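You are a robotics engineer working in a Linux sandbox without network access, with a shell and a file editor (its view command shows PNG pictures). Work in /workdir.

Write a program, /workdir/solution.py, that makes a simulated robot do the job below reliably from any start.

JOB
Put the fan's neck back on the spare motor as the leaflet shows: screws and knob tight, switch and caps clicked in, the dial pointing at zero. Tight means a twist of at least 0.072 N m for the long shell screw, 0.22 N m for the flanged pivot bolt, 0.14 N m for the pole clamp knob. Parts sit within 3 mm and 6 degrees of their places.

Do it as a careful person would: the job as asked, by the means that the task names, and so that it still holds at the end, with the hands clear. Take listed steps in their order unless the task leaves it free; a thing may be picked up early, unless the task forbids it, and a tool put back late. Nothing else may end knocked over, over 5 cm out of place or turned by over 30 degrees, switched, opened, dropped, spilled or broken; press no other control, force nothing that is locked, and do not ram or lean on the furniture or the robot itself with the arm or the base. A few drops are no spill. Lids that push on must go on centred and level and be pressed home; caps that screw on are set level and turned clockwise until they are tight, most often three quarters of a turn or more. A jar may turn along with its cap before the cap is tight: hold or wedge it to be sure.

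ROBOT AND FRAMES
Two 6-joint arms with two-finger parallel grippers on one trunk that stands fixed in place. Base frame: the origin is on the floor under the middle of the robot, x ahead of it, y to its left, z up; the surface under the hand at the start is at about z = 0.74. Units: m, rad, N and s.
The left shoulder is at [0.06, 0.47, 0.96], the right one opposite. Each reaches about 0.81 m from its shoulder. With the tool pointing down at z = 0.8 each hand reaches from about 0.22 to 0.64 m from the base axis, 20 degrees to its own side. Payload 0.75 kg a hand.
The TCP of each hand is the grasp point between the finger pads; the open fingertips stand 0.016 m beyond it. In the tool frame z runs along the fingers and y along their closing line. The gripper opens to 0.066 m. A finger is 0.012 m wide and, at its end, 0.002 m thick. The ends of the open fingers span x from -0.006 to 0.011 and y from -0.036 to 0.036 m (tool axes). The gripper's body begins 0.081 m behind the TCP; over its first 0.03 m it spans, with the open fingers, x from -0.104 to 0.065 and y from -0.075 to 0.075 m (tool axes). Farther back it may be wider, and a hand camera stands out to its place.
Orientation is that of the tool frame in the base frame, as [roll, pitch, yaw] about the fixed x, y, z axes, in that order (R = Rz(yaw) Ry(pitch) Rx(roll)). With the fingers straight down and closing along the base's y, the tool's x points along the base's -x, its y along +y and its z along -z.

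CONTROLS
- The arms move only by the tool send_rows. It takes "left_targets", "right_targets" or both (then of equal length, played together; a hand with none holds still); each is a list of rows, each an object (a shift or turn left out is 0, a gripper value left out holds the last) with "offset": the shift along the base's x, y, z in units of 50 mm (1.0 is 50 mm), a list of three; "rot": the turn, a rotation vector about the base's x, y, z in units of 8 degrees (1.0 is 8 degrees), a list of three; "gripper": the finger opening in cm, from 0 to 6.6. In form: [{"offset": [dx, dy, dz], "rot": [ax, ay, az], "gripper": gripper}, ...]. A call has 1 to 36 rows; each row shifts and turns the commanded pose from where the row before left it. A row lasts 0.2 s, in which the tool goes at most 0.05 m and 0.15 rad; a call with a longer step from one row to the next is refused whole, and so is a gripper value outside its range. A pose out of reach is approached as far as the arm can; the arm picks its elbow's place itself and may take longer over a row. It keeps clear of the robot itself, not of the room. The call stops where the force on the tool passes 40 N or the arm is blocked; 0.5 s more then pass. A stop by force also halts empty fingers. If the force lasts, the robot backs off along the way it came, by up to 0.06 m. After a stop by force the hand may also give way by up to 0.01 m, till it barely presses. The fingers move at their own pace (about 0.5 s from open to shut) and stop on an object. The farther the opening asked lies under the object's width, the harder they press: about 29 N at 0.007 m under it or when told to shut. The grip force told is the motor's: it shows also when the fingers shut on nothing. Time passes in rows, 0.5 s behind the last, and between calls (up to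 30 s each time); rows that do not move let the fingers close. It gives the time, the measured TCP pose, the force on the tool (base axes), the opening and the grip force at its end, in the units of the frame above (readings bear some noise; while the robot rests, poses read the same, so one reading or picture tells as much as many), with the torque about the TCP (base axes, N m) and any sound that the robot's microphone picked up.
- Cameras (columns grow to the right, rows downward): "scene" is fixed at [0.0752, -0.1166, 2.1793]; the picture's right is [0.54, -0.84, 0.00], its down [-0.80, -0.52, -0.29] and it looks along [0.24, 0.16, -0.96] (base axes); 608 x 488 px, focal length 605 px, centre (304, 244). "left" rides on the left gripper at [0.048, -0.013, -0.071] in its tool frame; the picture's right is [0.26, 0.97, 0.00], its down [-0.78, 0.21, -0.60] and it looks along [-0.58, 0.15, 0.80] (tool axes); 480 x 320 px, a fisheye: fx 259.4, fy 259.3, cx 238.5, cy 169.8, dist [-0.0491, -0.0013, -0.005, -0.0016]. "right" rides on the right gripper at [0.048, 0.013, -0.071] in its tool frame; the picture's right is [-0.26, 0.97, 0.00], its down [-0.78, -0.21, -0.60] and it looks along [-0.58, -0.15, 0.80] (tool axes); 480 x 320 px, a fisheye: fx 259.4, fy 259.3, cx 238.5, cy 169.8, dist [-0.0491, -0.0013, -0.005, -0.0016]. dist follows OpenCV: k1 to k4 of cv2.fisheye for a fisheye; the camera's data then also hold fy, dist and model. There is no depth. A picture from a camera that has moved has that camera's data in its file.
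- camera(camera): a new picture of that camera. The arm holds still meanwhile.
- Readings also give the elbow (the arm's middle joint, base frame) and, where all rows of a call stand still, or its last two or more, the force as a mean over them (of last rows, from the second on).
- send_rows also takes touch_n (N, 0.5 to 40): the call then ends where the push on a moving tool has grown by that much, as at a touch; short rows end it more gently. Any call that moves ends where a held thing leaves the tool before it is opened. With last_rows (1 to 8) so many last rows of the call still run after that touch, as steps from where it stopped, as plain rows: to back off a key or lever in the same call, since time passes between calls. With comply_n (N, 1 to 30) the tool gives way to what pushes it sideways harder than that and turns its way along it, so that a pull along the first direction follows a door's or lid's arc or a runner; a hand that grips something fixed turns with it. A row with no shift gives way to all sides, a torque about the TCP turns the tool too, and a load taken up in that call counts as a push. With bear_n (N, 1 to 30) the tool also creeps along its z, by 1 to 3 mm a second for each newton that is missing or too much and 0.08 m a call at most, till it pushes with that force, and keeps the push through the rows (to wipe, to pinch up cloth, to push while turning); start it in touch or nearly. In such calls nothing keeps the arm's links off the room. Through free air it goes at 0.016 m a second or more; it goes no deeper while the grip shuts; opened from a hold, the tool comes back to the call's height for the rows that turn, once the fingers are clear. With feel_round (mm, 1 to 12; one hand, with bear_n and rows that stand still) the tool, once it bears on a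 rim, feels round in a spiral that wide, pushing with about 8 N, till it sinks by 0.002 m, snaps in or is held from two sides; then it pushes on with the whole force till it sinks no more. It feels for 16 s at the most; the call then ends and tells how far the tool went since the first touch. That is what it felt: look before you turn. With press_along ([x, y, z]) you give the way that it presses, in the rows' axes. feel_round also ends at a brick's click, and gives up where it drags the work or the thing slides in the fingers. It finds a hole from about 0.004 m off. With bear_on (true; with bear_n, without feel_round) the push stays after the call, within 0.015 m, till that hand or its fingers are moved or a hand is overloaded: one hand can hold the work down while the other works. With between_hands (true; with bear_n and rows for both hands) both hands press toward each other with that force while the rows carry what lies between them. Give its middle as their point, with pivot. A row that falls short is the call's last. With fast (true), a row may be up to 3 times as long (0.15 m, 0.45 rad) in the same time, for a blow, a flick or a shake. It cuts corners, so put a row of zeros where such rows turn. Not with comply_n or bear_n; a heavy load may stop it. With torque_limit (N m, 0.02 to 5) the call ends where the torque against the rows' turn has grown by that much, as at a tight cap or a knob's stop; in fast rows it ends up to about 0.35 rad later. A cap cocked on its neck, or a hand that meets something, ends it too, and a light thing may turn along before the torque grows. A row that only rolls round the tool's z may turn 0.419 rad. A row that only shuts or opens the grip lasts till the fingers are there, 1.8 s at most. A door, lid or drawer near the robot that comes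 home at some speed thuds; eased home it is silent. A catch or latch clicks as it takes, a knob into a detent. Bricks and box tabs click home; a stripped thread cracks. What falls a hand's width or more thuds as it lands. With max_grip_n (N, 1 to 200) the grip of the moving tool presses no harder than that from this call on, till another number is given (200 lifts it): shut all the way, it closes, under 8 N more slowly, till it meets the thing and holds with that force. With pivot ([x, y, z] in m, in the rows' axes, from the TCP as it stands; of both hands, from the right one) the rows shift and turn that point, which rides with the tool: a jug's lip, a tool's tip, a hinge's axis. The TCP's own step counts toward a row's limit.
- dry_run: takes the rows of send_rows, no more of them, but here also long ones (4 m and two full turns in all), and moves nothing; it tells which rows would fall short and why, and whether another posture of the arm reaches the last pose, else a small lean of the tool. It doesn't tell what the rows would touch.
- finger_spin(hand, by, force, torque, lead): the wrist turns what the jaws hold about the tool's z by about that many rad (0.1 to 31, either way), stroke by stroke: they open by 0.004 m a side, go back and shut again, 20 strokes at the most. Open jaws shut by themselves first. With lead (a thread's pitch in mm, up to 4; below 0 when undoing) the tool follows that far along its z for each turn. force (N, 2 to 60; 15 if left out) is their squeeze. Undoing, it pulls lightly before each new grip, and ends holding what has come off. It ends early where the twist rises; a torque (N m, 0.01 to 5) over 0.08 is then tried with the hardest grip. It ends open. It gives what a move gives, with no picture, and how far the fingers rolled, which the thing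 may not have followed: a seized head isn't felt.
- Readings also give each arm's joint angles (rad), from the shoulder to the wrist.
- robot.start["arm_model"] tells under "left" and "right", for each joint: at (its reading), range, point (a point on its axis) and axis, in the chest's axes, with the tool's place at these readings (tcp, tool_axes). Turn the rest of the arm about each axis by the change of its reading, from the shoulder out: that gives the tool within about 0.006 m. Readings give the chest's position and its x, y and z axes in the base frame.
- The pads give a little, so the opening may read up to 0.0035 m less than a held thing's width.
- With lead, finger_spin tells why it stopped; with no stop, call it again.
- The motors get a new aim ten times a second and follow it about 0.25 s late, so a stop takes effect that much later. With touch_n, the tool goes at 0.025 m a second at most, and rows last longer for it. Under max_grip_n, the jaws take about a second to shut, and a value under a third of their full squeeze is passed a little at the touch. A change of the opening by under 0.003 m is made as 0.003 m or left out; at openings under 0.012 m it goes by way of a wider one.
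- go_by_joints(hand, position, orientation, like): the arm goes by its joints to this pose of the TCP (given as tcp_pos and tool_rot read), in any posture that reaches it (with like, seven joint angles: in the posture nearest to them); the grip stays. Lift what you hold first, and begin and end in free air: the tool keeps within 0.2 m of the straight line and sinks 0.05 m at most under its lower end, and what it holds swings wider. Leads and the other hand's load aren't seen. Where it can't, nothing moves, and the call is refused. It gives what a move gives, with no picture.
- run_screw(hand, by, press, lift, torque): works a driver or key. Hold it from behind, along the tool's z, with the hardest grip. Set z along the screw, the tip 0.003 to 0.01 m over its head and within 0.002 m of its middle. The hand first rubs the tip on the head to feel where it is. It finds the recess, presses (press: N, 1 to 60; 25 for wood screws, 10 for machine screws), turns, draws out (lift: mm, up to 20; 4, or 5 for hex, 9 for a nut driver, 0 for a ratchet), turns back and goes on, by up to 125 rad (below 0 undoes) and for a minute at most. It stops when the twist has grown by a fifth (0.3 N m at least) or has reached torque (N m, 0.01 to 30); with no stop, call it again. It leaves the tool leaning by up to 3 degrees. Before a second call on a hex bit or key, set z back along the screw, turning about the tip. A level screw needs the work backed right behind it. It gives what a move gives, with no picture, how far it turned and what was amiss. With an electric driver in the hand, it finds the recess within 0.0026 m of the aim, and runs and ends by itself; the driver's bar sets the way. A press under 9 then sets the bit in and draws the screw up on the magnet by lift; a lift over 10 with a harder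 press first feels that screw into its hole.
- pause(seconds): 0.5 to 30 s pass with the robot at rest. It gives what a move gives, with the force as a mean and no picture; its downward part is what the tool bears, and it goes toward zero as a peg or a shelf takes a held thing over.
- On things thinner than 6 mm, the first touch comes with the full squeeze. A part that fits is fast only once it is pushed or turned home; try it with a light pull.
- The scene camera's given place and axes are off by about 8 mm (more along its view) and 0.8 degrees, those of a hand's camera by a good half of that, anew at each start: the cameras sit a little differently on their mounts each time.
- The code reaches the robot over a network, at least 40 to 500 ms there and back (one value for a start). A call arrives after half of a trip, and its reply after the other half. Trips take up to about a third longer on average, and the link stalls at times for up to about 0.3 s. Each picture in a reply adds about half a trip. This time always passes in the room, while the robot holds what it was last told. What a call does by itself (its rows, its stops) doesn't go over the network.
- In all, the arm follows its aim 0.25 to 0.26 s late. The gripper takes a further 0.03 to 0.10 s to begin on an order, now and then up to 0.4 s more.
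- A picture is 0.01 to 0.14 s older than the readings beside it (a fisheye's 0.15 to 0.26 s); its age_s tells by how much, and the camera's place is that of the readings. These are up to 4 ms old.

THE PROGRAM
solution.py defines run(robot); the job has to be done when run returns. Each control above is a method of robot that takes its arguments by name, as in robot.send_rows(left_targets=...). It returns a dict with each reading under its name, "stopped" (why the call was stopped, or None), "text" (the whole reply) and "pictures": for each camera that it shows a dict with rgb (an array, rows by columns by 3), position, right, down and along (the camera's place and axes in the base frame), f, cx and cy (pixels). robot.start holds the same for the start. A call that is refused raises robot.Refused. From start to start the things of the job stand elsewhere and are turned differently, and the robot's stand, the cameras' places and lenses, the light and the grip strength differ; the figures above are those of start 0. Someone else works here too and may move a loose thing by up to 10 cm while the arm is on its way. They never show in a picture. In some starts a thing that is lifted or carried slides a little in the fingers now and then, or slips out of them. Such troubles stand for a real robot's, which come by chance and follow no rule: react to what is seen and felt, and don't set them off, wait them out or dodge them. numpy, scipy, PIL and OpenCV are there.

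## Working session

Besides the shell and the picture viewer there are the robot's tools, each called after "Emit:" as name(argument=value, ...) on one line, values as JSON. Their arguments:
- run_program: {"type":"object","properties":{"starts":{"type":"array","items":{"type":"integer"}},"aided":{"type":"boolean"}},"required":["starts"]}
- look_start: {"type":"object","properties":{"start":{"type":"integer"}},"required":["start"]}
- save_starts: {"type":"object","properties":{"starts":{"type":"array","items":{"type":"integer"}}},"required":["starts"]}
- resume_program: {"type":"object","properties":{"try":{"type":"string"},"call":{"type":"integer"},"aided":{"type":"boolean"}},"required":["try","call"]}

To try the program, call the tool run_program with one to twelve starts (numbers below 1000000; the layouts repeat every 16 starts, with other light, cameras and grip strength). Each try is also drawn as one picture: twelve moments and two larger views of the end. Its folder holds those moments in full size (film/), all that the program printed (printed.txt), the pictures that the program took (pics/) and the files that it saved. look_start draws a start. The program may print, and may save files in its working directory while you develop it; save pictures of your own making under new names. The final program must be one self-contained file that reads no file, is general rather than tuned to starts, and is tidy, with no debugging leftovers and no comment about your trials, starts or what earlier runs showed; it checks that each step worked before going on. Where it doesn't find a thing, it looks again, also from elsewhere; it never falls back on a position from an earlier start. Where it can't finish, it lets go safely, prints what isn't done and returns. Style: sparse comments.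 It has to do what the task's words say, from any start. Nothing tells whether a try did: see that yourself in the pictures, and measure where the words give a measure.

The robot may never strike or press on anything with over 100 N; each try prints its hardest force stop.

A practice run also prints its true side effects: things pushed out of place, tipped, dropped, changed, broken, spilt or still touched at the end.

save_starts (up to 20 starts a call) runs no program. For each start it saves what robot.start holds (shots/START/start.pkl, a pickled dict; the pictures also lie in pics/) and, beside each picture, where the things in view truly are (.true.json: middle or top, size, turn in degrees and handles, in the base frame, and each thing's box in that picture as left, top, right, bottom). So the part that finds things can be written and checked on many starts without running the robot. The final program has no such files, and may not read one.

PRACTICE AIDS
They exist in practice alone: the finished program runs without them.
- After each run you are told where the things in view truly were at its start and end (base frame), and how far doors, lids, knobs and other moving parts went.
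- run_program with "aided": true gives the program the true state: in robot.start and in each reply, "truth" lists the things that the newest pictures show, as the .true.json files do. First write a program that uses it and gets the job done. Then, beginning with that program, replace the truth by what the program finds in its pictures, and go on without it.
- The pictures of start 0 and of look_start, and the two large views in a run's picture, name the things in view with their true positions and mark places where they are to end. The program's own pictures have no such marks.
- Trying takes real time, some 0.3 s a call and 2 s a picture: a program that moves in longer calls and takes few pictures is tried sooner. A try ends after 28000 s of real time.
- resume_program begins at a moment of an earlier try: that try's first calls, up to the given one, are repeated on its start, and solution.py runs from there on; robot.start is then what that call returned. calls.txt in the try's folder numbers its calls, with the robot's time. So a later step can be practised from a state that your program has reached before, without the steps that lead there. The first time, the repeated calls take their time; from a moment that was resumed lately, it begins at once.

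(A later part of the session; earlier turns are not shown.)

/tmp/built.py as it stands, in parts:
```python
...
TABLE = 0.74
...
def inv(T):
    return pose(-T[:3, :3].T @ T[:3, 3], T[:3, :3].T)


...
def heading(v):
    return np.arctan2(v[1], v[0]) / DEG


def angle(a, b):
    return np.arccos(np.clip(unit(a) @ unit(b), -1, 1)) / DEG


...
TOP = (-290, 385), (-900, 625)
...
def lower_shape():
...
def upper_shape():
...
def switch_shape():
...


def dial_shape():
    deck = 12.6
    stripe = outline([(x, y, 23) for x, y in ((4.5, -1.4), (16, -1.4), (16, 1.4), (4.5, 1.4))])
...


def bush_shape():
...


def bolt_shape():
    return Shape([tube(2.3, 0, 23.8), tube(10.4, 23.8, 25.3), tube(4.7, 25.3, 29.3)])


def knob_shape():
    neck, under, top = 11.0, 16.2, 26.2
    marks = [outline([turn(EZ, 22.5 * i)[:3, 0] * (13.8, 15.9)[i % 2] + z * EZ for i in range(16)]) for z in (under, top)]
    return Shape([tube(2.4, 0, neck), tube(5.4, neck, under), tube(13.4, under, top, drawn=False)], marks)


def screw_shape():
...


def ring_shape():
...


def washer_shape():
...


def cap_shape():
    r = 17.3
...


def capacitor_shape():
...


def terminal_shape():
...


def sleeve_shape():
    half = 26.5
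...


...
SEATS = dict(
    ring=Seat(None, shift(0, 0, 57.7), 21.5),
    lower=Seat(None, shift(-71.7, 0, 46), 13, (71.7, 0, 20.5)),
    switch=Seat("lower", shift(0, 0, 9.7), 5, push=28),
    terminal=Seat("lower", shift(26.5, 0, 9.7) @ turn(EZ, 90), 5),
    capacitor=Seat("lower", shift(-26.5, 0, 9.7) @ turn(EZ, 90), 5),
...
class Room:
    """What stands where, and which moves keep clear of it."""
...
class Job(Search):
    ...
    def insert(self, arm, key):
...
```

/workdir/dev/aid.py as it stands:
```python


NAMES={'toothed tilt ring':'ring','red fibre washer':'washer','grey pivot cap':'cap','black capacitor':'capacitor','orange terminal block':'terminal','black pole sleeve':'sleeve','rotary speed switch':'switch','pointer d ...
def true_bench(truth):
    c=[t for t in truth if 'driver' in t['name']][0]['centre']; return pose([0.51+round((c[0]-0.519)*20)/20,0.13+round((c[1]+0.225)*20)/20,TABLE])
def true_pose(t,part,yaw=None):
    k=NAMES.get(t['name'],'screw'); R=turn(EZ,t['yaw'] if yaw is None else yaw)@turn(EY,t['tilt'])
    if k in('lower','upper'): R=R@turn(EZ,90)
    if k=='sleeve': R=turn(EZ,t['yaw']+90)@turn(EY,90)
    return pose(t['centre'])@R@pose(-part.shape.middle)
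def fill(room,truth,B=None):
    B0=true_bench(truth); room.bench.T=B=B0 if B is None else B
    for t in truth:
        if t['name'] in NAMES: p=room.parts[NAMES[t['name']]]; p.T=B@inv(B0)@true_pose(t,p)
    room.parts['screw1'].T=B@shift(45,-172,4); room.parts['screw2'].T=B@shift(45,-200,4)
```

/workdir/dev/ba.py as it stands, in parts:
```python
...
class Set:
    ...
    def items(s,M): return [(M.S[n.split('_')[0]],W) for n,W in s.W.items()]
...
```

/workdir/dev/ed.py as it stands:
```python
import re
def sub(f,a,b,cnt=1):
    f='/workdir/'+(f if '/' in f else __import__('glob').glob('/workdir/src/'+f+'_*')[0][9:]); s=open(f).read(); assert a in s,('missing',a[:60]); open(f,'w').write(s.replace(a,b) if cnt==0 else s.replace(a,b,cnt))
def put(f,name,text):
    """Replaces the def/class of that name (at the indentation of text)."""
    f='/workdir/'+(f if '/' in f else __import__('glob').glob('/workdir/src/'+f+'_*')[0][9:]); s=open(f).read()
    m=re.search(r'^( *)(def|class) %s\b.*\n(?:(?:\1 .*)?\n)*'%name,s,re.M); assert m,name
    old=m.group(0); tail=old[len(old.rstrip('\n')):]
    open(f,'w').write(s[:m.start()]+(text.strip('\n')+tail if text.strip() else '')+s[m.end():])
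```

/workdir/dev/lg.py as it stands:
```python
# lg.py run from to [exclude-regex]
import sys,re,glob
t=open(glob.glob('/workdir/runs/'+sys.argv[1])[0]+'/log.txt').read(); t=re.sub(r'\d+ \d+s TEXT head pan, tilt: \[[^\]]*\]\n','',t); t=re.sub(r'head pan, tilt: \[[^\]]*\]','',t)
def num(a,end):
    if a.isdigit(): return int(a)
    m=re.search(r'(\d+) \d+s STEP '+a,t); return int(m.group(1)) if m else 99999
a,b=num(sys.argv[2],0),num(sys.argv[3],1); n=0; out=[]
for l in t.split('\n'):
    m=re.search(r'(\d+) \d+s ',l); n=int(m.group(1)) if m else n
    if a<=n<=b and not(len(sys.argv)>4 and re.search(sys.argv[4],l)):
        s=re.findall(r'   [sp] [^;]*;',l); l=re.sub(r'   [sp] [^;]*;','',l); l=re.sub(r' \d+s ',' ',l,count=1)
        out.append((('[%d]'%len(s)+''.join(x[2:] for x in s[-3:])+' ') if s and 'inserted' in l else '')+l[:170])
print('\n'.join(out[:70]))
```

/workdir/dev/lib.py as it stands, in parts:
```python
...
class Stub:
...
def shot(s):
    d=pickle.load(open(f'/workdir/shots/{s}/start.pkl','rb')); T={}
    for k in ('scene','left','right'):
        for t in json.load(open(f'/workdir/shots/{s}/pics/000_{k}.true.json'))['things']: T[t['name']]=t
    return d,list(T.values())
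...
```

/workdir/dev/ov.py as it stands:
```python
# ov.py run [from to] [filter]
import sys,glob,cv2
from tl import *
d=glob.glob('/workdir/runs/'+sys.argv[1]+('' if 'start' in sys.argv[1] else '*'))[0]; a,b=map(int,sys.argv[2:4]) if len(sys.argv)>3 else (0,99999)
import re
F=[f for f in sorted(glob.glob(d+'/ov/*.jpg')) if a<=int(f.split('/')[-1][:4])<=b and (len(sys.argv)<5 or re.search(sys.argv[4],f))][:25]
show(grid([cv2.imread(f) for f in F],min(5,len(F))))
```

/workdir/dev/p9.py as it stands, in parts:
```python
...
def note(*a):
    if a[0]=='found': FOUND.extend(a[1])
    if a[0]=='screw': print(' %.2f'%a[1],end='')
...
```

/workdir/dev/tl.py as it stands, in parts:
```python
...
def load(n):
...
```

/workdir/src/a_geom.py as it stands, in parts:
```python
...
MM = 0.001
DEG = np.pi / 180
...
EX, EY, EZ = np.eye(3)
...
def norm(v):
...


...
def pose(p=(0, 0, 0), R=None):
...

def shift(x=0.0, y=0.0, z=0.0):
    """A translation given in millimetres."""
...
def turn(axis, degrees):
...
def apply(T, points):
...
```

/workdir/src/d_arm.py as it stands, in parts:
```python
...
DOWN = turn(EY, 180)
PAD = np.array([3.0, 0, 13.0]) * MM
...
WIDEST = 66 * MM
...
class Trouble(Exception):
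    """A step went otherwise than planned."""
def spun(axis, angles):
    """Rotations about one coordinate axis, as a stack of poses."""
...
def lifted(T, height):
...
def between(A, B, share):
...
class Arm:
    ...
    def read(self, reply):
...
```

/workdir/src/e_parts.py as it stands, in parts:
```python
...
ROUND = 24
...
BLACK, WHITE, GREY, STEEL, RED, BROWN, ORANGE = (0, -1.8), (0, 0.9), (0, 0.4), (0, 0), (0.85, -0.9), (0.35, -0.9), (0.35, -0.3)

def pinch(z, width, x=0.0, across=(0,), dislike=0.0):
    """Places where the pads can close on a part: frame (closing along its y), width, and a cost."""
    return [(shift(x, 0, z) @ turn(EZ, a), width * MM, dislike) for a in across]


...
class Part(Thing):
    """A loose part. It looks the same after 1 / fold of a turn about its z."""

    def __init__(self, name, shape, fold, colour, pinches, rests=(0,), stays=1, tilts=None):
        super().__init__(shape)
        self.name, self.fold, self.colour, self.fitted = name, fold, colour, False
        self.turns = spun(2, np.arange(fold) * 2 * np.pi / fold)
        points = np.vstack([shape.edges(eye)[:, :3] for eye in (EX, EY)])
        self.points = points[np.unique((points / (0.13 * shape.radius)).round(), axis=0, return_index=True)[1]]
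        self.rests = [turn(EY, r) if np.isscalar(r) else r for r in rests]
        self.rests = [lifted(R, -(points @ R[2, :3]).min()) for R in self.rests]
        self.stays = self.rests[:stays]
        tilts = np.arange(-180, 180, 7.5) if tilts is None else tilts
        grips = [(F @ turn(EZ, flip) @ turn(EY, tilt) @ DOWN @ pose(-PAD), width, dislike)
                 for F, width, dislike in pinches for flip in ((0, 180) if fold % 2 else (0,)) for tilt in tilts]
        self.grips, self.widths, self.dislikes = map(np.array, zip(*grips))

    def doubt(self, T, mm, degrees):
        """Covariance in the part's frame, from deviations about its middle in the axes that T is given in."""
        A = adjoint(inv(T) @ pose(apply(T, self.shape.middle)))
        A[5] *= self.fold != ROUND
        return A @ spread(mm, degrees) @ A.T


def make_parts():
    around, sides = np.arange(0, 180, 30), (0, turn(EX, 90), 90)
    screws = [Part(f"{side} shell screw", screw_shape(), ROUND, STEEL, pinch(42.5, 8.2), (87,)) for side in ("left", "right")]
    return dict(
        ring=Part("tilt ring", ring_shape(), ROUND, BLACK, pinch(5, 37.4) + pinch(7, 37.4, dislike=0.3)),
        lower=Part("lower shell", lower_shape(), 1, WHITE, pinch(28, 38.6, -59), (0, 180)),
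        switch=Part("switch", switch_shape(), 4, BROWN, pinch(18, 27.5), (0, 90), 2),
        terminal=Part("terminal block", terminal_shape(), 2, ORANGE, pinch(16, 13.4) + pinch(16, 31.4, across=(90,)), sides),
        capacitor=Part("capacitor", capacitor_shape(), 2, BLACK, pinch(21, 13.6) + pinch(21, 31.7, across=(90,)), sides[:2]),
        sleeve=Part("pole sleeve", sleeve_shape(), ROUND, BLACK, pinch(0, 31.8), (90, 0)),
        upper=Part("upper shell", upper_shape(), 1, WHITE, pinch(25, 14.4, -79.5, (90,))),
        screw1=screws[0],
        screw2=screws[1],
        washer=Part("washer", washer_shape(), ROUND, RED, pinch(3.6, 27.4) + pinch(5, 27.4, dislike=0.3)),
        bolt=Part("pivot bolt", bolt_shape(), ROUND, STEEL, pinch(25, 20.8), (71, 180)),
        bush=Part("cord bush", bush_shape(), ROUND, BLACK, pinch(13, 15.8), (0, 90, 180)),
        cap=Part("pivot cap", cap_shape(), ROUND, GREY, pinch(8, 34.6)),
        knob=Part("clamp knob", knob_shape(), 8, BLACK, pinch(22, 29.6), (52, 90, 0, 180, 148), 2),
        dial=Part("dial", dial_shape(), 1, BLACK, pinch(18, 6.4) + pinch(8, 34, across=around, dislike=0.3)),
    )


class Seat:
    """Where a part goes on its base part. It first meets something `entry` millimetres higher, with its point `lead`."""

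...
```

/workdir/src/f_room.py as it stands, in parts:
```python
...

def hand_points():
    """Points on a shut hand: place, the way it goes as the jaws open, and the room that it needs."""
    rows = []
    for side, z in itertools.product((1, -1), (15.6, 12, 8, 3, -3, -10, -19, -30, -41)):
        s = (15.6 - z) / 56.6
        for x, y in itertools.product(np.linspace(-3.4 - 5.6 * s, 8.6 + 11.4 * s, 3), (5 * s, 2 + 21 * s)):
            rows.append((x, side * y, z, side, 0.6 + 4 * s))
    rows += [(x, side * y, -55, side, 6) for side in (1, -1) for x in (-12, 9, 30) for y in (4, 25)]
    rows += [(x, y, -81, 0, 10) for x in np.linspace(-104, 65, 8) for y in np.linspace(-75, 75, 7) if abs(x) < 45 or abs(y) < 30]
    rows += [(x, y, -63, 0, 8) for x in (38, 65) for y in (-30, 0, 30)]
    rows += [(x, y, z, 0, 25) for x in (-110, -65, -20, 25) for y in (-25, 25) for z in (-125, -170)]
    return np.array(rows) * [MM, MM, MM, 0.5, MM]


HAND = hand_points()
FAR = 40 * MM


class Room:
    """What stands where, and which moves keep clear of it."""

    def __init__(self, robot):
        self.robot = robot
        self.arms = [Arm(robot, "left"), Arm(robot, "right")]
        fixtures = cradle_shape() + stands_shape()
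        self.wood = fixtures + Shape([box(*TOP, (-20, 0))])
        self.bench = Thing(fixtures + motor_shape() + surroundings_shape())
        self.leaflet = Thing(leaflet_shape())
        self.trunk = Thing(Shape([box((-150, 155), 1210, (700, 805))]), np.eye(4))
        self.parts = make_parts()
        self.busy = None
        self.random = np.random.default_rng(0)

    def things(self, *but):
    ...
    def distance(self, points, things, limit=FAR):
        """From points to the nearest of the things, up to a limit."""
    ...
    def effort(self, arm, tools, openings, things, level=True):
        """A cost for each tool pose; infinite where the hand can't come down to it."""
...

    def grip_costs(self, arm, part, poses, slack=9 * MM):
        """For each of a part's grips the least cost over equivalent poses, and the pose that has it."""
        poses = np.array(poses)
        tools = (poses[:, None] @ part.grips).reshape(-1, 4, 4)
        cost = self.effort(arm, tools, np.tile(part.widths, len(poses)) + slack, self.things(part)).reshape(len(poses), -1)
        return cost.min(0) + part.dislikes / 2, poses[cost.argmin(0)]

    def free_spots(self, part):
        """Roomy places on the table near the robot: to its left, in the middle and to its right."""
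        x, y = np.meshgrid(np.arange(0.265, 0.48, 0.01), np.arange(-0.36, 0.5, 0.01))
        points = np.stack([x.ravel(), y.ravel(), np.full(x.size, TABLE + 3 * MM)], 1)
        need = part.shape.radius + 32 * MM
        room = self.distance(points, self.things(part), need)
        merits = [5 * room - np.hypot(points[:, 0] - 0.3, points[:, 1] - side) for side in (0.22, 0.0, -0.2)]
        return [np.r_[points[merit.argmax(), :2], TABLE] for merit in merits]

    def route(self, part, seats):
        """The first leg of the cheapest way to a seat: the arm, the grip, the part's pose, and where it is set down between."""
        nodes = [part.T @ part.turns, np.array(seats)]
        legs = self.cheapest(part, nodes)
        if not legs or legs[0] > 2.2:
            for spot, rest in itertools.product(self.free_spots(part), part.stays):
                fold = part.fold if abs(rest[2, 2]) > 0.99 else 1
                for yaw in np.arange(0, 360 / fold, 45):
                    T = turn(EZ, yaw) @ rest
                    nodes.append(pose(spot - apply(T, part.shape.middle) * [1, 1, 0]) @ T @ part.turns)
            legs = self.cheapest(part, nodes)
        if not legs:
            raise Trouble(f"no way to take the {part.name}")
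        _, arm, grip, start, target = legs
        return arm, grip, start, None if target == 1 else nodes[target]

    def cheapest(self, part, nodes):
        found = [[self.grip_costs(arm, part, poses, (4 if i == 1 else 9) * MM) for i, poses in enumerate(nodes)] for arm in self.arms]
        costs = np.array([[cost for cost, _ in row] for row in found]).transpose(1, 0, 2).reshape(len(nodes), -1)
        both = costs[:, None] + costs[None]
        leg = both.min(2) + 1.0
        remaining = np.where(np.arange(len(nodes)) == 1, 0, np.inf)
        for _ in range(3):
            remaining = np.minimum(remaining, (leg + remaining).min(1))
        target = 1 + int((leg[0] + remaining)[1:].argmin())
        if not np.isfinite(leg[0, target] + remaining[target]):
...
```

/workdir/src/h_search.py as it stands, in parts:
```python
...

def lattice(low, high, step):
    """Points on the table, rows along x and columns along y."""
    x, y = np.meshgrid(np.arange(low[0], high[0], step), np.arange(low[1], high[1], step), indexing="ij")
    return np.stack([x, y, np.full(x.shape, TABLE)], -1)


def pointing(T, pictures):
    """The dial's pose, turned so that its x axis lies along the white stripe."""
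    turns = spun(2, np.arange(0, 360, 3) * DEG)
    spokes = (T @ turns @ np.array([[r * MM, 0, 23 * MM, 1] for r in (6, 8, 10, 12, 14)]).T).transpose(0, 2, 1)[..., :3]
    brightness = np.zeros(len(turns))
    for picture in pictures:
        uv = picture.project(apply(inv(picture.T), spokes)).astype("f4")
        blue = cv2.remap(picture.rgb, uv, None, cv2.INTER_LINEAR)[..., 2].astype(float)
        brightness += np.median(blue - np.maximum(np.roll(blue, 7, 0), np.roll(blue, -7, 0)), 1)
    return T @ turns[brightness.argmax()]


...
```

```bash
cd /workdir; cat src/b_shapes.py; sed -n '/^class Fit/,$p' src/c_vision.py
```

```text
# ---------------------------------------------------------------- what the things look like

# In the cradle's frame, whose origin lies on the table under the pivot post.
TOP = (-290, 385), (-900, 625)
SCREW_HOLES = dict(screw1=shift(45.2, -172, 4), screw2=shift(45.2, -200, 4))
KNOB_HOLE = shift(45.2, -263.7, 15.6)


def lying(z):
    """Lays a lathe's axis along x at height z; its own x then points down."""
    return shift(z=z) @ turn(EY, 90)


def cradle_shape():
    plate, seat, cheek, gap, side, step, saddle = 9.4, 55.8, 71.9, 19.9, 33.0, 40.1, (-167.4, -145.7)
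    solids = [
        box((-175.3, step), 91.0, (0, plate)),
        box((step, 181.0), (-71.6, 87.4), (0, plate)),
        box((-99.5, -44.5), 59.0, (plate, 45.4)),
        box(saddle, 2 * gap, (plate, seat), False),
        box(saddle, (gap, side), (plate, cheek)),
        box(saddle, (-side, -gap), (plate, cheek)),
        box((-13.5, 13.1), 30.8, (plate, 48.5)),
    ]
    marks = [circle(3.7, plate + 0.3, x, y) for x in (-129.6, 20.5) for y in (-37.9, 37.9)]
    marks += [line((x, -gap, seat), (x, gap, seat)) for x in saddle]
    return Shape(solids, marks)


def motor_shape():
    under, lug_top, mount, axis = 48.5, 57.7, 26.4, shift(108, 0, 66) @ turn(EX, 90)
    return Shape([
        tube(18.8, under, lug_top),
        box((10.0, mount), 28.0, (under, lug_top), False),
        tube(7.3, lug_top, 79.2, 3.2),
        box((mount, 51.5), (-33.2, 28.8), (47.9, 102.2)),
        Lathe([(0, -82), (40, -82), (58, -60), (64, 0), (68, 72), (0, 72)], axis, drawn=False),
        tube(22, 60, 90, place=axis, drawn=False),
        tube(4, 60, 155, place=axis, drawn=False),
        box((160, 215), (5, 50), (50, 95), False),
    ])


def stands_shape():
    rack_top, block_top, tray, rail, rails, seat_top = 26.1, 70.0, 5.8, 6.4, (-172.0, -127.3), 12.2
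    solids = [
        box((28.2, 62.1), (-284.6, -154.9), (0, rack_top)),
        box((-13.7, 35.9), (-382.9, -333.4), (0, block_top)),
        box((-183.5, -116.2), (-154.7, -95.3), (0, tray)),
        box(rails, (-140.8, -135.6), (tray, rail)),
        box(rails, (-114.0, -108.8), (tray, rail)),
        box((-139.7, -109.6), (-374.7, -344.7), (0, seat_top)),
        box((-208.4, -191.0), (-319.7, -280.2), (0, 8.8)),
    ]
    row = 45.2
    marks = [circle(3.1, rack_top, row, -229.7), circle(3.0, rack_top, row, -263.7),
             circle(4.0, block_top, 11.1, -358.1), circle(5.5, seat_top, -124.6, -359.8)]
    return Shape(solids, marks)


def surroundings_shape():
    """The screwdriver in its block, the walls, and the other fan with its propeller and leaflet."""
    return Shape([
        tube(19, 105, 212, place=shift(9, -362), drawn=False),
        tube(4, 70, 105, place=shift(10, -357), drawn=False),
        box((-500, 500), (645, 800), (0, 900), False),
        box((385, 500), (-1300, 800), (0, 900), False),
        tube(105, 0, 36, place=shift(-142, -746), drawn=False),
        box((-290, 200), (-1300, -905), (0, 450), False),
        Hull([(x, y, z) for y in (-1100, -675) for x, z in ((175, 0), (310, 270), (385, 270), (385, 0))], False),
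    ])


def leaflet_shape():
    return Shape([Hull([(x, y, z) for y in (-210, 210) for x, z in ((-96.5, 0), (35, 266), (96.5, 266), (96.5, 0))])])


def lower_shape():
    rim, floor, outer, inner, top, eye, lobe = 29.9, 9.5, 48.8, 45.8, 29.5, 71.7, 17.9
    end, pipe, bore, post, under, fence = -107.3, 19.5, 16.5, 35.1, 20.5, 14.9
    bowl = Lathe([(0, 0), (33.2, 0), (44.4, 12), (outer, 24), (outer, rim), (inner, rim), (44, 20), (39.1, floor), (0, floor)])
    lip, lip_end = 13.0, end + 2
    trough = Lathe([(lip, end), (pipe, end), (pipe, -44), (bore, -44), (bore, lip_end), (lip, lip_end)], lying(rim), 1)
    thick, thin, hole, shoulder, post_top = 5.2, 4.4, 2.2, rim, 33.4
    posts = [Lathe([(hole, floor), (thick, floor), (thick, shoulder), (thin, shoulder), (thin, post_top), (hole, post_top)],
                   shift(y=y)) for y in (-post, post)]
    web = 12.9
    solids = [bowl, trough, tube(lobe, under, top, 8.4, shift(eye)), box((46, eye - 12), 2 * web, (under, top), False)]
    marks = [line((47, y, top), (eye - 13, y, top)) for y in (-web, web)]
    wall, square, apart, length, width = 0.9, 15.3, 26.6, 8.0, 17.5
    for x, a, b in ((-apart, length, width), (0, square, square), (apart, length, width)):
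        for s in (1, -1):
            solids.append(box((x + s * a, x + s * (a + wall)), 2 * b, (floor, fence), False))
            solids.append(box((x - a - wall, x + a + wall), (s * b, s * (b + wall)), (floor, fence), False))
        for w, z in ((0, floor), (0, fence), (wall, fence)):
            marks.append(outline([(x - a - w, -b - w, z), (x + a + w, -b - w, z), (x + a + w, b + w, z), (x - a - w, b + w, z)]))
    return Shape(solids + posts, marks)


def upper_shape():
    top, hole, end, pipe, post = 30.3, 3.9, -106.1, 19.4, 34.8
    dome = Lathe([(45, 0), (48, 0), (47.9, 8), (45.5, 15), (42.2, 21), (38.2, 26), (34, 28.5), (27, top), (hole, top),
                  (hole, 28), (27, 28), (40, 19)])
    trough = Lathe([(13, end), (pipe, end), (pipe, -42), (16, -42), (16, end + 2), (13, end + 2)], lying(0), -1)
    boss, bore, boss_top = 7.1, 3.2, 29.5
    solids = [tube(boss, 22, boss_top, bore, shift(y=y)) for y in (-post, post)]
    solids += [tube(8.3, 22, 36.4, 5.7, shift(31.0)), tube(7.2, 17, 31.0, 3.5, shift(-79.5))]
    return Shape([dome, trough] + solids)


def switch_shape():
    side, height = 27.5, 27.7
    return Shape([box(side, side, (0, height)), tube(1.5, height, 61.5)])


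def dial_shape():
    deck = 12.6
    stripe = outline([(x, y, 23) for x, y in ((4.5, -1.4), (16, -1.4), (16, 1.4), (4.5, 1.4))])
    return Shape([tube(17.0, 0, deck), box(32.7, 6.4, (deck, 22.9))], [stripe])


def bush_shape():
    neck, hole = 6.3, 3.2
    return Shape([tube(4.9, 0, neck, hole), tube(8.0, neck, 17.8, hole)])


def bolt_shape():
    return Shape([tube(2.3, 0, 23.8), tube(10.4, 23.8, 25.3), tube(4.7, 25.3, 29.3)])


def knob_shape():
    neck, under, top = 11.0, 16.2, 26.2
    marks = [outline([turn(EZ, 22.5 * i)[:3, 0] * (13.8, 15.9)[i % 2] + z * EZ for i in range(16)]) for z in (under, top)]
    return Shape([tube(2.4, 0, neck), tube(5.4, neck, under), tube(13.4, under, top, drawn=False)], marks)


def screw_shape():
    neck, head = 40.0, 4.4
    return Shape([tube(2.4, 0, neck), Lathe([(0, neck), (head, neck), (head, 42.9), (3.5, 43.9), (0, 43.9)])])


def ring_shape():
    return Shape([tube(18.8, 0, 8.1, 8.9)])


def washer_shape():
    return Shape([tube(13.8, 0, 4.1, 8.5)])


def cap_shape():
    r = 17.3
    return Shape([Lathe([(0, 0), (r, 0), (r, 11.8), (15.5, 14.0), (0, 14.0)])])


def capacitor_shape():
    return Shape([box(31.7, 13.6, (0, 29.7))])


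def terminal_shape():
    return Shape([box(31.3, 13.4, (0, 23.7))])


def sleeve_shape():
    half = 26.5
    return Shape([tube(15.9, -half, half, 13.0)])


def finger_shape(side, grow=0.0):
    """One finger in the tool's frame, with the jaws shut."""
    near, far, near_z, far_z, thick = 8.6, -3.4, 15.4, 15.3, 1.8
    tip_y, root_near, root_far, root_in, root_out, root_side = -0.2, 19.7, -9.0, 5.2, 26.0, 20.0
    blade = [(near, tip_y, near_z), (far, tip_y, far_z), (near, tip_y + thick, near_z), (far, tip_y + thick, far_z),
             (root_near, root_in, -41), (root_far, root_in, -41), (root_side, root_out, -41), (root_far, root_out, -41)]
    knuckle = [(x, y, z) for y in (4.5, 24.5) for x, z in ((-7, -41), (21, -40.5), (27, -45), (30, -53), (27, -66), (-11, -66))]
    solids = []
    for corners in (np.array(blade), np.array(knuckle)):
        corners = np.vstack([corners + np.array(c) * grow for c in itertools.product((-1, 1), repeat=3)]) if grow else corners
        solids.append(Hull(corners * [1, side, 1], drawn=not solids and not grow))
    return Shape(solids)
class Fit:
    """Lays a shape on the edges in pictures, starting from pose T with covariance cov in the shape's frame."""

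    def __init__(self, shape, T, cov, pictures, others, blurs=(1,), reaches=(3, 2, 1.5)):
        self.T, self.information, self.score, self.count = T, np.zeros((6, 6)), 0.0, 0
        values, vectors = np.linalg.eigh(cov)
        root = vectors * np.sqrt(np.maximum(values, 0))
        views = self.views(shape, pictures, others)
        for stage, blur in enumerate(blurs if views else ()):
            self.search(views, root * 0.45 ** stage, blur, 0.004 * (stage == 0))
        if views and max(np.abs(p.trace(e[:1], T)[0] - p.trace(e[:1], self.T)[0]).max() for p, e in views) > 3:
            views = self.views(shape, pictures, others)
        for reach in reaches if views else ():
            self.descend(views, reach, T, cov)

    def views(self, shape, pictures, others):
        found = [(p, p.visible(shape, self.T, others)) for p in pictures]
        return [(p, edges) for p, edges in found if len(edges) > 5]

    def search(self, views, root, blur, penalty):
        twists = (DRAWS @ root.T).astype("f4")
        every = 1 + sum(len(edges) for _, edges in views) // 300
        total, count = 0, 0
        for picture, edges in views:
            uv, normals, flow = picture.trace(edges[::every], self.T)
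            tried = (twists @ flow.reshape(-1, 6).T.astype("f4")).reshape(len(twists), -1, 2) + uv.astype("f4")
            total, count = total + picture.support(tried, normals, blur).sum(1), count + len(uv)
        self.T = self.T @ exp(twists[np.argmax(total / (255 * count) - penalty * (DRAWS ** 2).sum(1))].astype(float))

    def descend(self, views, reach, start, cov):
        rows = []
        for picture, edges in views:
            uv, normals, flow = picture.trace(edges, self.T)
            rows.append(np.c_[np.einsum("ni,nij->nj", normals, flow), np.stack(picture.match(uv, normals, reach), 1)])
        rows = np.vstack(rows)
        J, offset, clear = rows[:, :6], rows[:, 6], rows[:, 7]
        back, step = log(inv(self.T) @ start), np.zeros(6)
        for _ in range(4):
            weight = clear / (1 + ((offset - J @ step) / (0.3 * reach)) ** 2)
            self.information = J.T @ (J * weight[:, None])
            step = back + np.linalg.solve(np.eye(6) + cov @ self.information, cov @ J.T @ (weight * (offset - J @ back)))
        self.T, self.count = self.T @ exp(step), len(rows)
        self.score = float(np.mean(clear * (np.abs(offset - J @ step) < 0.8)))
```

```bash
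cd /workdir/dev; export OMP_NUM_THREADS=1 OPENBLAS_NUM_THREADS=1; python lg.py 020_start17 bolt cap; python ov.py 020_start17 848 900; cat ../runs/020_start17/printed.txt | tail -30; ls ../runs/020_start17
```

```text
848 refine washer n 193 score 0.54 moved -0.0,-0.4,0.6 1.0,-0.4,-0.0 est-true 1.0,-0.4,-0.2 tilt 1/0 yaw -30/-43.0
848 STEP bolt real 277 cpu 4
848 route bolt right False 3.68
853 refine pivot bolt n 164 score 0.45 moved 0.1,0.1,-0.0 0.3,-0.7,2.4 est-true 0.1,0.3,-0.4 tilt 71/71 yaw 120/-29.0
856 settled 0.3,-0.2,5.4 rot 0.5,-0.7,0.2 F 0.2,0.1,-1.5 w 37.0 z 28.0
861 gripped 0.8,-0.8,-0.3 rot -0.1,-0.3,0.2 F 0.9,0.5,5.3 w 19.4 z 22.4
863 grasp pivot bolt n 154 score 0.34 moved -0.1,-0.2,0.3 -1.0,-0.1,-1.3 est-true 0.4,-0.7,0.3 tilt 73/71 yaw -60/-29.0
867 settled 0.7,1.5,3.9 rot 0.8,-0.4,-0.1 F -1.1,-2.8,3.6 w 19.4 z 26.4
875 refine pivot bolt n 161 score 0.44 moved 0.1,0.3,0.0 0.5,-0.0,1.6 est-true 0.6,0.4,-0.1 tilt 71/71 yaw -0/33.0
875 route bolt left True 48.52
878 TEXT left hand out of reach, approached as far as the arm can: row 20 (row 20: the arm would meet the robot's body; short by 0.004 m and 0.0 rad)
879 TEXT stopped (left hand): the arm was blocked (hand on the robot's body); the commanded pose is now the measured one
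879 TROUBLE the left arm was stopped
881 STEP bush real 307 cpu 6
881 route bush right False 15.00
886 refine cord bush n 127 score 0.64 moved 0.1,-0.2,0.0 0.0,-0.0,-0.0 est-true 0.1,-0.2,0.0 tilt 0/0 yaw -122/-122.0
891 settled -0.4,-0.4,6.6 rot 0.5,0.3,-0.2 F 1.7,2.5,-0.8 w 32.0 z 33.1
894 gripped -1.4,-1.1,-0.8 rot -0.1,0.9,-0.2 F -15.1,-17.3,3.6 w 9.6 z 25.7
896 TROUBLE the cord bush isn't in the fingers
898 STEP cap real 322 cpu 6
898 route cap right False 7.50
calls.pkl
calls.txt
film
film.png
log.txt
ov
pics
printed.txt
solution.py
state_bolt.pkl
state_bush.pkl
state_cap.pkl
state_dial.pkl
state_end.pkl
state_knob.pkl
state_turn_screw2.pkl
state_washer.pkl
```

View /workdir/v/a.png

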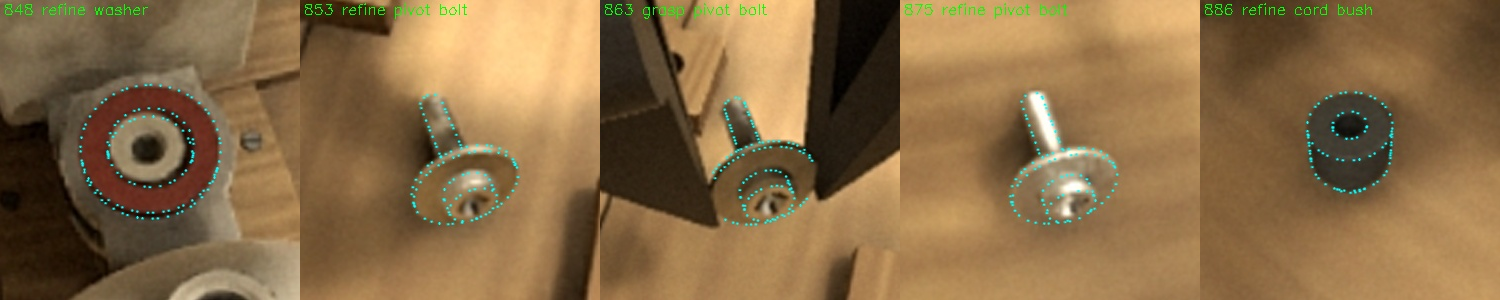

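```bash
cd /workdir/dev; export OMP_NUM_THREADS=1 OPENBLAS_NUM_THREADS=1; ls /tmp/found*.pkl | wc -l; cat p9.py; sed -n 1,110p ../src/a_geom.py | grep -n "^def \|^[A-Z]\|^import\|^from" ; sed -n '/^def apply/,/^$/p;/^def pose/,/^$/p;/^def inv/,/^$/p' ../src/a_geom.py
cat > /tmp/e.py <<'EOF'
import sys; sys.path.insert(0,'/workdir/dev')
from ed import *
import re
s=open('/workdir/src/f_room.py').read()
hp=s[s.index('def hand_points'):s.index('FAR = 40')]
open('/workdir/src/f_room.py','w').write(s.replace(hp,''))
sub('e','def pinch(',hp+'\n\ndef pinch(')
put('e','pinch','''
def pinch(z, width, x=0.0, across=(0,), dislike=0.0, askew=0):
    """Places where the pads can close on a part: frame (closing along its y), width, a cost, and how far askew will do to fetch it."""
    return [(shift(x, 0, z) @ (turn(EZ, a) if np.isscalar(a) else a), width * MM, dislike, askew) for a in across]
''')
sub('e','rests=(0,), stays=1, tilts=None):','rests=(0,), stays=None):')
sub('e','''    """A loose part. It looks the same after 1 / fold of a turn about its z."""''','''    """A loose part, the ways it can rest and those it may be set down in. It looks the same after 1 / fold of a turn about its z."""''')
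s=open('/workdir/src/e_parts.py').read()
a=s.index('        self.rests = [turn(EY, r)'); b=s.index('    def doubt')
s=s[:a]+'''        leans = [[turn(EY, r) if np.isscalar(r) else r for r in ways] for ways in (rests, stays or rests[:1])]
        self.rests, self.stays = ([lifted(R, -(points @ R[2, :3]).min()) for R in ways] for ways in leans)
        grips = [(F @ turn(EZ, flip) @ turn(EY, tilt) @ DOWN @ pose(-PAD), *rest)
                 for F, *rest in pinches for flip in ((0, 180) if fold % 2 or F[2, 1] else (0,)) for tilt in np.arange(-180, 180, 7.5)]
        grips = [g for g in grips if shape.distance(apply(g[0], HAND[:, :3] + HAND[:, 3:4] * EY * (g[1] + 2 * MM))).min() > 0]
        self.grips, self.widths, self.dislikes, self.askews = map(np.array, zip(*grips))

'''+s[b:]
open('/workdir/src/e_parts.py','w').write(s)
put('e','make_parts','''
def make_parts():
    around, flat = np.arange(0, 180, 30), turn(EX, 90)
    screws = [Part(f"{side} shell screw", screw_shape(), ROUND, STEEL, pinch(42.5, 8.2) + pinch(24, 4.8, dislike=1, askew=40), (87,))
              for side in ("left", "right")]
    return dict(
        ring=Part("tilt ring", ring_shape(), ROUND, BLACK, pinch(5, 37.4) + pinch(7, 37.4, dislike=0.3)),
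        lower=Part("lower shell", lower_shape(), 1, WHITE, pinch(28, 38.6, -59), (0, 180)),
        switch=Part("switch", switch_shape(), 4, BROWN, pinch(18, 27.5) + pinch(14, 27.5, dislike=0.5, askew=20), (0, 90), (0, 90)),
        terminal=Part("terminal block", terminal_shape(), 2, ORANGE,
                      pinch(16, 13.4, askew=40) + pinch(16, 31.4, across=(90,)), (0, flat, 90)),
        capacitor=Part("capacitor", capacitor_shape(), 2, BLACK, pinch(21, 13.6, askew=40) + pinch(21, 31.7, across=(90,)), (0, flat)),
        sleeve=Part("pole sleeve", sleeve_shape(), ROUND, BLACK, pinch(0, 31.8, askew=20) + pinch(0, 51, across=(flat,), dislike=1), (90, 0)),
        upper=Part("upper shell", upper_shape(), 1, WHITE, pinch(25, 14.4, -79.5, (90,))),
        screw1=screws[0],
        screw2=screws[1],
        washer=Part("washer", washer_shape(), ROUND, RED, pinch(3.6, 27.4) + pinch(5, 27.4, dislike=0.3) + pinch(6, 27.4, dislike=1)),
        bolt=Part("pivot bolt", bolt_shape(), ROUND, STEEL, pinch(25, 20.8) + pinch(14, 4.6, dislike=1, askew=40), (71, 180), (71, 90)),
        bush=Part("cord bush", bush_shape(), ROUND, BLACK, pinch(13, 15.8), (0, 90, 180), (0, 90)),
        cap=Part("pivot cap", cap_shape(), ROUND, GREY, pinch(8, 34.6)),
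        knob=Part("clamp knob", knob_shape(), 8, BLACK, pinch(22, 29.6, across=(0, 15, 30), askew=20), (52, 90, 0, 180, 148), (52, 82)),
        dial=Part("dial", dial_shape(), 1, BLACK, pinch(18, 6.4) + pinch(8, 34, across=around, dislike=0.3)),
    )
''')
put('f','grip_costs','''
    def grip_costs(self, arm, part, poses, slack=9 * MM, skews=(0,)):
        """For each of a part's grips the least cost over equivalent poses and turns askew, and the tool pose that has it."""
        skews = np.reshape(skews, (-1, 1, 1))
        pads = poses[:, None] @ part.grips @ pose(PAD)
        tools = spun(2, skews * DEG) @ pads
        tools[..., 3] = pads[..., 3]
        tools = tools @ pose(-PAD)
        openings = (part.widths + 12 * MM * np.sin(abs(skews) * DEG)) / np.cos(skews * DEG) + slack + np.zeros(tools.shape[:3])
        cost = np.where((abs(skews) <= part.askews) & (openings < WIDEST), part.dislikes / 2 + abs(skews) / 20, np.inf)
        ok = np.isfinite(cost)
        cost[ok] += self.effort(arm, tools[ok], openings[ok], self.things(part))
        cost, tools = np.concatenate(cost), np.concatenate(tools)
        return cost.min(0), tools[cost.argmin(0), range(len(part.grips))]
''')
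put('f','free_spots','''
    def stops(self, part):
        """Ways to set a part down at roomy places near the robot, each as its equivalent poses."""
        front = apply(self.bench.T, EX * TOP[0][0] * MM)[0]
        points = lattice((max(front + 0.05, 0.26), -0.36), (0.48, 0.5), 0.01).reshape(-1, 3)
        room = self.distance(points + 3 * MM * EZ, self.things(part), part.shape.radius + 32 * MM)
        found = []
        for side in (0, 0.07, -0.07, 0.22, -0.2):
            spot = points[(5 * room - np.hypot(points[:, 0] - 0.32, points[:, 1] - side)).argmax()]
            room = room - (np.linalg.norm(points - spot, axis=1) < 0.045)
            for stay in part.stays:
                for yaw in np.arange(0, 360 / (part.fold if abs(stay[2, 2]) > 0.99 else 1), 45):
                    T = turn(EZ, yaw) @ stay
                    found.append(pose(spot - apply(T, part.shape.middle) * [1, 1, 0]) @ T @ part.turns)
        return found
''')
put('f','route','''
    def route(self, part, seats):
        """The first leg of the cheapest way to a seat: the arm, the grip, the tool's pose, and where the part is set down between."""
        def costs(poses, **how):
            return [np.concatenate(both) for both in zip(*(self.grip_costs(arm, part, poses, **how) for arm in self.arms))]

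        (first, tools), last, stop = costs(part.T @ part.turns), costs(seats, slack=4 * MM)[0], None
        total = first + last
        if total.min() > 1.2:
            stops = self.stops(part)
            there, onward = np.array([costs(poses)[0] for poses in stops]), last
            drops = np.array([1 + 5 * np.abs([poses[0, 2, 2] - rest[2, 2] for rest in part.rests]).min() for poses in stops])
            for _ in range(3):
                via = there + (drops + (there + onward).min(1))[:, None]
                onward = np.minimum(last, via.min(0))
            rough, rough_tools = costs(part.T @ part.turns, skews=(0, -10, 10, -20, 20, -30, 30, -40, 40))
            if (rough + via.min(0)).min() < total.min():
                total, tools = rough + via.min(0), rough_tools
                stop = stops[via[:, total.argmin()].argmin()]
        if not np.isfinite(total.min()):
            raise Trouble(f"there is no way to take the {part.name} to its place")
        side, grip = divmod(int(total.argmin()), len(part.grips))
        note("route", part, self.arms[side], total.min(), grip, tools[total.argmin()], stop)
        return self.arms[side], grip, tools[total.argmin()], stop
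''')
put('f','cheapest','')
s=open('/workdir/src/h_search.py').read()
lt=s[s.index('def lattice'):s.index('def pointing')]
open('/workdir/src/h_search.py','w').write(s.replace(lt,''))
sub('f','class Room:',lt+'class Room:')
s=open('/workdir/src/f_room.py').read(); open('/workdir/src/f_room.py','w').write(re.sub(r'\n\n\n+    def','\n\n    def',s))
EOF
python /tmp/e.py
```

```text
16
import lib
from lib import *
N=int(os.environ.get('N',18)); ims=[]; FOUND=[]
def note(*a):
    if a[0]=='found': FOUND.extend(a[1])
    if a[0]=='screw': print(' %.2f'%a[1],end='')
    if a[0]=='leaflet': print('leaflet %.2f'%a[1],end=' ')
lib.note=note
for s in map(int,sys.argv[1:]):
    job,P=rec(s); t0=time.time(); B=job.bench.T[:2,3]; TR={NAMES[t['name']]:t for t in job.truth if t['name'] in NAMES}; FOUND.clear(); print(s,end=' ')
    rank=[int(x) for x in re.findall(r'rank (\d+)',open(glob.glob(f'../runs/02[12]_start{s}/log.txt')[0]).read())]; P=P[:8]+[p for p,r in zip(P[8:],rank) if r<N]
    job.leaflet.T=job.bench.T@shift(140,340); job.find_leaflet(P)
    for t in job.truth:
        if 'leaf' in t['name'] and t['centre'][1]>0: print(((job.leaflet.T[:2,3]-t['centre'][:2])*1e3).round(),round(heading(job.leaflet.T[:3,0])-t['yaw']-90),end='')
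    job.find_screws(P); job.locate(P,B+(-.29,-.62),B+(.23,.55))
    print(' %.0fs'%(time.time()-t0),len(FOUND))
    for k,part in job.parts.items():
        if 'screw' in k: continue
        t=TR.get(k) or min([t for t in job.truth if 'shell screw' in t['name']],key=lambda t:part.T is not None and norm(part.T[:3,3]-t['centre']))
        W=sorted([(w,norm(apply(f.T,part.shape.middle)-t['centre'])*1e3) for w,p,f,_ in FOUND if p is part],reverse=True); good=max([w for w,d in W if d<5],default=0); bad=max([w for w,d in W if d>=5 and not('screw' in k and d<32)],default=0)
        if part.T is None: print('   MISSING',k,np.array(W[:3]).round(1).tolist()); continue
        c=apply(part.T,part.shape.middle); d=norm(c-t['centre'])*1e3; dt=0 if k=='sleeve' else angle(part.T[:3,2],EZ)-t['tilt']; dy=0
        if t['tilt']==0 and k!='sleeve': dy=wrap(heading(part.T[:3,0])-t['yaw']-{'lower':90,'upper':90,'dial':180}.get(k,0),360/part.fold)*(part.fold<24)
        if d>2.2 or abs(dt)>4 or abs(dy)>4 or good-bad<.4 or good<1.8: print('   %s d%.1f tilt%.0f yaw%.0f worth %.1f next %.1f'%(k,d,dt,dy,good,bad))
    pickle.dump({k:p.T for k,p in job.parts.items()},open(f'/tmp/found{s}.pkl','wb'))
1:import copy
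2:import functools
3:import itertools
5:import cv2
6:import numpy as np
7:from scipy import ndimage
8:from scipy.spatial import ConvexHull
10:MM = 0.001
11:DEG = np.pi / 180
12:TABLE = 0.74
13:EX, EY, EZ = np.eye(3)
18:def norm(v):
22:def unit(v):
27:def rot(w):
31:def rotvec(R):
39:def pose(p=(0, 0, 0), R=None):
47:def shift(x=0.0, y=0.0, z=0.0):
52:def turn(axis, degrees):
56:def inv(T):
60:def apply(T, points):
64:def exp(x):
68:def log(T):
72:def about(point, w):
77:def skew(v):
81:def adjoint(T):
89:def spread(mm, degrees):
94:def heading(v):
98:def angle(a, b):
102:def wrap(degrees, period=360):
108:GRAZE = 0.15 * MM
def pose(p=(0, 0, 0), R=None):
    T = np.eye(4)
    T[:3, 3] = p
    if R is not None:
        T[:3, :3] = R
    return T

def inv(T):
    return pose(-T[:3, :3].T @ T[:3, 3], T[:3, :3].T)

def apply(T, points):
    return np.asarray(points) @ T[:3, :3].T + T[:3, 3]
```

```bash
cd /workdir/dev; export OMP_NUM_THREADS=1 OPENBLAS_NUM_THREADS=1; mkdir -p found; cp /tmp/found*.pkl found/
cat > t3.py <<'EOF'
import lib
from lib import *
COST=[0]
def note(*a):
    if a[0]=='route': COST[0]=a[3]
lib.note=note
for s in map(int,sys.argv[1:]):
    d,truth=shot(s); room=Room(Stub(d)); fill(room,truth); out=[]; t0=time.time()
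    for k,T in pickle.load(open(f'found/found{s+32}.pkl','rb')).items():
        if T is not None and 'screw' not in k: room.parts[k].T=T
    for k,seat in SEATS.items():
        p=room.parts[k]; S=(room.parts[seat.base] if seat.base else room.bench).T@seat.T; txt=k[:4]+':'; worst=0
        try:
            for i in range(5):
                seats=lifted(S,seat.drop)@p.turns
                arm,g,tool,via=room.route(p,seats); c,P=room.grip_costs(arm,p,seats if via is None else via,0.004); worst=max(worst,COST[0])
                tl=lambda T:round(angle(T[:3,2],-EZ)); txt+='%s%d/%d'%(arm.side[0].upper(),tl(tool),tl(P[g]))+'*'*int(p.dislikes[g]>.4); p.T=P[g]@inv(p.grips[g])
                if via is None: break
                rest=min(p.rests,key=lambda r:abs(r[2,2]-p.T[2,2]))
                if abs(rest[2,2]-p.T[2,2])>.01: p.T=pose([*p.T[:2,3],TABLE])@turn(EZ,heading(p.T[:3,2]))@rest
        except Trouble: txt+='!!!'; worst=99
        p.T=S
        if worst>float(os.environ.get('W',3)): out.append(txt+'(%.0f)'%worst)
    print(s,*out,'%.1fs'%(time.time()-t0))
EOF
(python t3.py 0 1 2 3 4 5 6 7 > /tmp/a.txt 2>&1 &  python t3.py 8 9 10 11 12 13 14 15 > /tmp/b.txt 2>&1; wait); cat /tmp/a.txt /tmp/b.txt
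```

```text
0 swit:!!!(99) term:!!!(99) scre:L45/45(5) scre:R38/38(3) bolt:L41/41*L41/30(11) 14.9s
1 capa:R45/45L0/0(5) scre:L45/45(5) scre:R38/38(3) bolt:L41/30(4) knob:R45/45(4) 18.6s
2 swit:L45/45(4) bolt:!!!(99) knob:!!!(99) 11.1s
3 swit:L0/0L45/45(5) bolt:!!!(99) 9.3s
4 swit:L1/0L45/45(5) bolt:L34/38(4) 13.1s
5 swit:R1/0L45/45(5) term:L23/23L0/0(3) scre:L45/45(5) scre:R38/38(3) bolt:!!!(99) 14.4s
6 swit:L45/45(4) capa:L15/15L0/0(3) slee:L30/30L0/0(3) bolt:!!!(99) knob:R32/38L15/23L22/30(8) 18.3s
7 swit:!!!(99) bolt:R53/38*L41/30(12) knob:!!!(99) 12.9s
8 swit:L0/0L45/45(5) slee:!!!(99) bolt:R4/4L41/30(5) 18.2s
9 swit:L45/45*L45/45(12) bolt:R5/4L41/30(4) knob:!!!(99) 17.4s
10 swit:!!!(99) capa:R22/23L0/0(3) slee:!!!(99) scre:R38/38(3) bolt:L41/30(3) knob:R45/45(4) 20.6s
11 swit:L0/0L45/45(5) term:L38/38(3) bolt:!!!(99) knob:!!!(99) 8.6s
12 swit:!!!(99) slee:!!!(99) scre:L38/38(3) bolt:L9/4L41/30(4) knob:!!!(99) 18.3s
13 swit:R0/0R38/53(5) slee:!!!(99) wash:R0/0L23/23*(4) bolt:R26/26R34/38(6) 22.2s
14 swit:L45/45*L45/45(11) capa:R37/38L0/0(6) scre:L45/45(5) scre:R38/38(3) bolt:R12/12*L34/38(6) knob:!!!(99) 22.5s
15 swit:L38/53(4) bolt:!!!(99) knob:R45/45(4) 11.8s
```

```bash
cd /workdir/dev; export OMP_NUM_THREADS=1 OPENBLAS_NUM_THREADS=1
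cat > t4.py <<'EOF'
from lib import *
for a in sys.argv[1:]:
    s,keys=a.split(':'); s=int(s)
    d,truth=shot(s); room=Room(Stub(d)); fill(room,truth)
    for k,T in pickle.load(open(f'found/found{s+32}.pkl','rb')).items():
        if T is not None and 'screw' not in k: room.parts[k].T=T
    for k,seat in SEATS.items():
        p=room.parts[k]; S=(room.parts[seat.base] if seat.base else room.bench).T@seat.T
        if k in keys.split(','):
            c=apply(p.T,p.shape.middle); F=lambda poses,**h:[int(np.isfinite(room.grip_costs(arm,p,poses,**h)[0]).sum()) for arm in room.arms]
            sk=(0,-10,10,-20,20,-30,30,-40,40); n=F(p.T@p.turns,skews=sk); th=room.things; room.things=lambda *a:[]; n0=F(p.T@p.turns,skews=sk); room.things=th
            near=sorted((round(room.distance(apply(p.T,p.points),[(q.shape,q.T)]).min()*1e3),kk) for kk,q in [('bench',room.bench),*room.parts.items()] if q is not p)[:2]
            print(s,k,c,'tilt %.0f head %.0f'%(angle(p.T[:3,2],EZ),heading(p.T[:3,2 if p.T[2,2]<.99 else 0])),[('%.3f@%.0f'%(norm((c-arm.shoulder)[:2]),heading(c-arm.shoulder))) for arm in room.arms],'start',n,'free',n0,'seat',F(lifted(S,seat.drop)@p.turns,slack=.004),near)
        p.T=S
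EOF
python t4.py 0:switch,terminal 2:bolt,knob 3:bolt 5:bolt 6:bolt 7:switch,knob 8:sleeve 9:switch,knob 10:switch,sleeve 11:bolt,knob 12:switch,sleeve,knob 13:sleeve 14:knob 15:bolt
```

```text
0 switch [0.51 0.05 0.75] tilt 90 head -72 ['0.614@-43', '0.685@49'] start [0, 0] free [24, 0] seat [30, 4] [(2, 'bench'), (29, 'bolt')]
0 terminal [ 0.65 -0.18  0.75] tilt 0 head 129 ['0.875@-48', '0.660@26'] start [0, 0] free [0, 13] seat [11, 0] [(40, 'bench'), (40, 'bolt')]
2 bolt [0.51 0.14 0.75] tilt 71 head 125 ['0.554@-36', '0.758@54'] start [0, 0] free [22, 0] seat [10, 0] [(28, 'bench'), (40, 'bush')]
2 knob [ 0.6  -0.1   0.75] tilt 0 head 52 ['0.788@-46', '0.657@34'] start [0, 0] free [0, 27] seat [45, 0] [(32, 'bench'), (40, 'bolt')]
3 bolt [ 0.53 -0.01  0.75] tilt 71 head -25 ['0.671@-46', '0.652@44'] start [0, 0] free [7, 1] seat [10, 0] [(2, 'bench'), (37, 'dial')]
5 bolt [0.38 0.12 0.76] tilt 71 head -104 ['0.469@-48', '0.673@62'] start [0, 0] free [42, 9] seat [10, 0] [(0, 'bench'), (26, 'lower')]
6 bolt [ 0.51 -0.05  0.75] tilt 71 head 50 ['0.694@-49', '0.616@42'] start [0, 0] free [0, 12] seat [10, 0] [(8, 'bench'), (40, 'bush')]
7 switch [0.52 0.11 0.75] tilt 90 head 90 ['0.582@-38', '0.741@52'] start [0, 0] free [24, 0] seat [30, 0] [(6, 'bench'), (30, 'screw1')]
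7 knob [ 0.64 -0.03  0.75] tilt 0 head 25 ['0.770@-41', '0.729@37'] start [0, 0] free [0, 3] seat [45, 0] [(40, 'bench'), (40, 'bolt')]
8 sleeve [0.62 0.04 0.76] tilt 90 head -45 ['0.707@-37', '0.759@42'] start [0, 0] free [4, 0] seat [104, 0] [(20, 'bench'), (36, 'screw1')]
9 switch [0.44 0.2  0.75] tilt 90 head 4 ['0.464@-36', '0.769@61'] start [1, 0] free [51, 0] seat [30, 0] [(21, 'bench'), (40, 'bolt')]
9 knob [ 0.58 -0.03  0.75] tilt 0 head 40 ['0.724@-44', '0.677@40'] start [0, 0] free [9, 21] seat [45, 0] [(40, 'bench'), (40, 'bolt')]
10 switch [ 0.47 -0.02  0.75] tilt 90 head -23 ['0.634@-50', '0.609@48'] start [0, 0] free [20, 14] seat [30, 12] [(25, 'terminal'), (26, 'bench')]
10 sleeve [ 0.63 -0.06  0.76] tilt 90 head -0 ['0.781@-43', '0.706@36'] start [0, 0] free [0, 3] seat [104, 0] [(30, 'bench'), (40, 'bolt')]
11 bolt [0.31 0.04 0.75] tilt 71 head -83 ['0.492@-60', '0.569@65'] start [0, 0] free [29, 22] seat [10, 0] [(5, 'cap'), (29, 'bench')]
11 knob [ 0.47 -0.02  0.75] tilt 180 head 29 ['0.637@-50', '0.606@48'] start [5, 12] free [8, 18] seat [45, 0] [(22, 'bench'), (40, 'bolt')]
12 switch [0.5  0.12 0.75] tilt 90 head 153 ['0.562@-39', '0.733@53'] start [0, 0] free [22, 0] seat [30, 0] [(4, 'bench'), (33, 'lower')]
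12 sleeve [0.63 0.03 0.76] tilt 90 head -81 ['0.718@-38', '0.759@41'] start [0, 0] free [0, 0] seat [104, 0] [(31, 'bench'), (40, 'bolt')]
12 knob [ 0.64 -0.11  0.75] tilt 0 head 26 ['0.819@-45', '0.681@32'] start [0, 0] free [0, 21] seat [45, 10] [(40, 'bench'), (40, 'bolt')]
13 sleeve [ 0.66 -0.21  0.76] tilt 90 head 42 ['0.905@-48', '0.658@24'] start [0, 0] free [0, 8] seat [104, 75] [(20, 'bolt'), (40, 'bench')]
14 knob [ 0.65 -0.16  0.75] tilt 0 head 13 ['0.863@-47', '0.666@28'] start [0, 0] free [0, 21] seat [45, 20] [(40, 'bench'), (40, 'bolt')]
15 bolt [ 0.54 -0.09  0.75] tilt 71 head -78 ['0.741@-49', '0.613@38'] start [0, 0] free [0, 12] seat [10, 0] [(12, 'bench'), (40, 'bush')]
```

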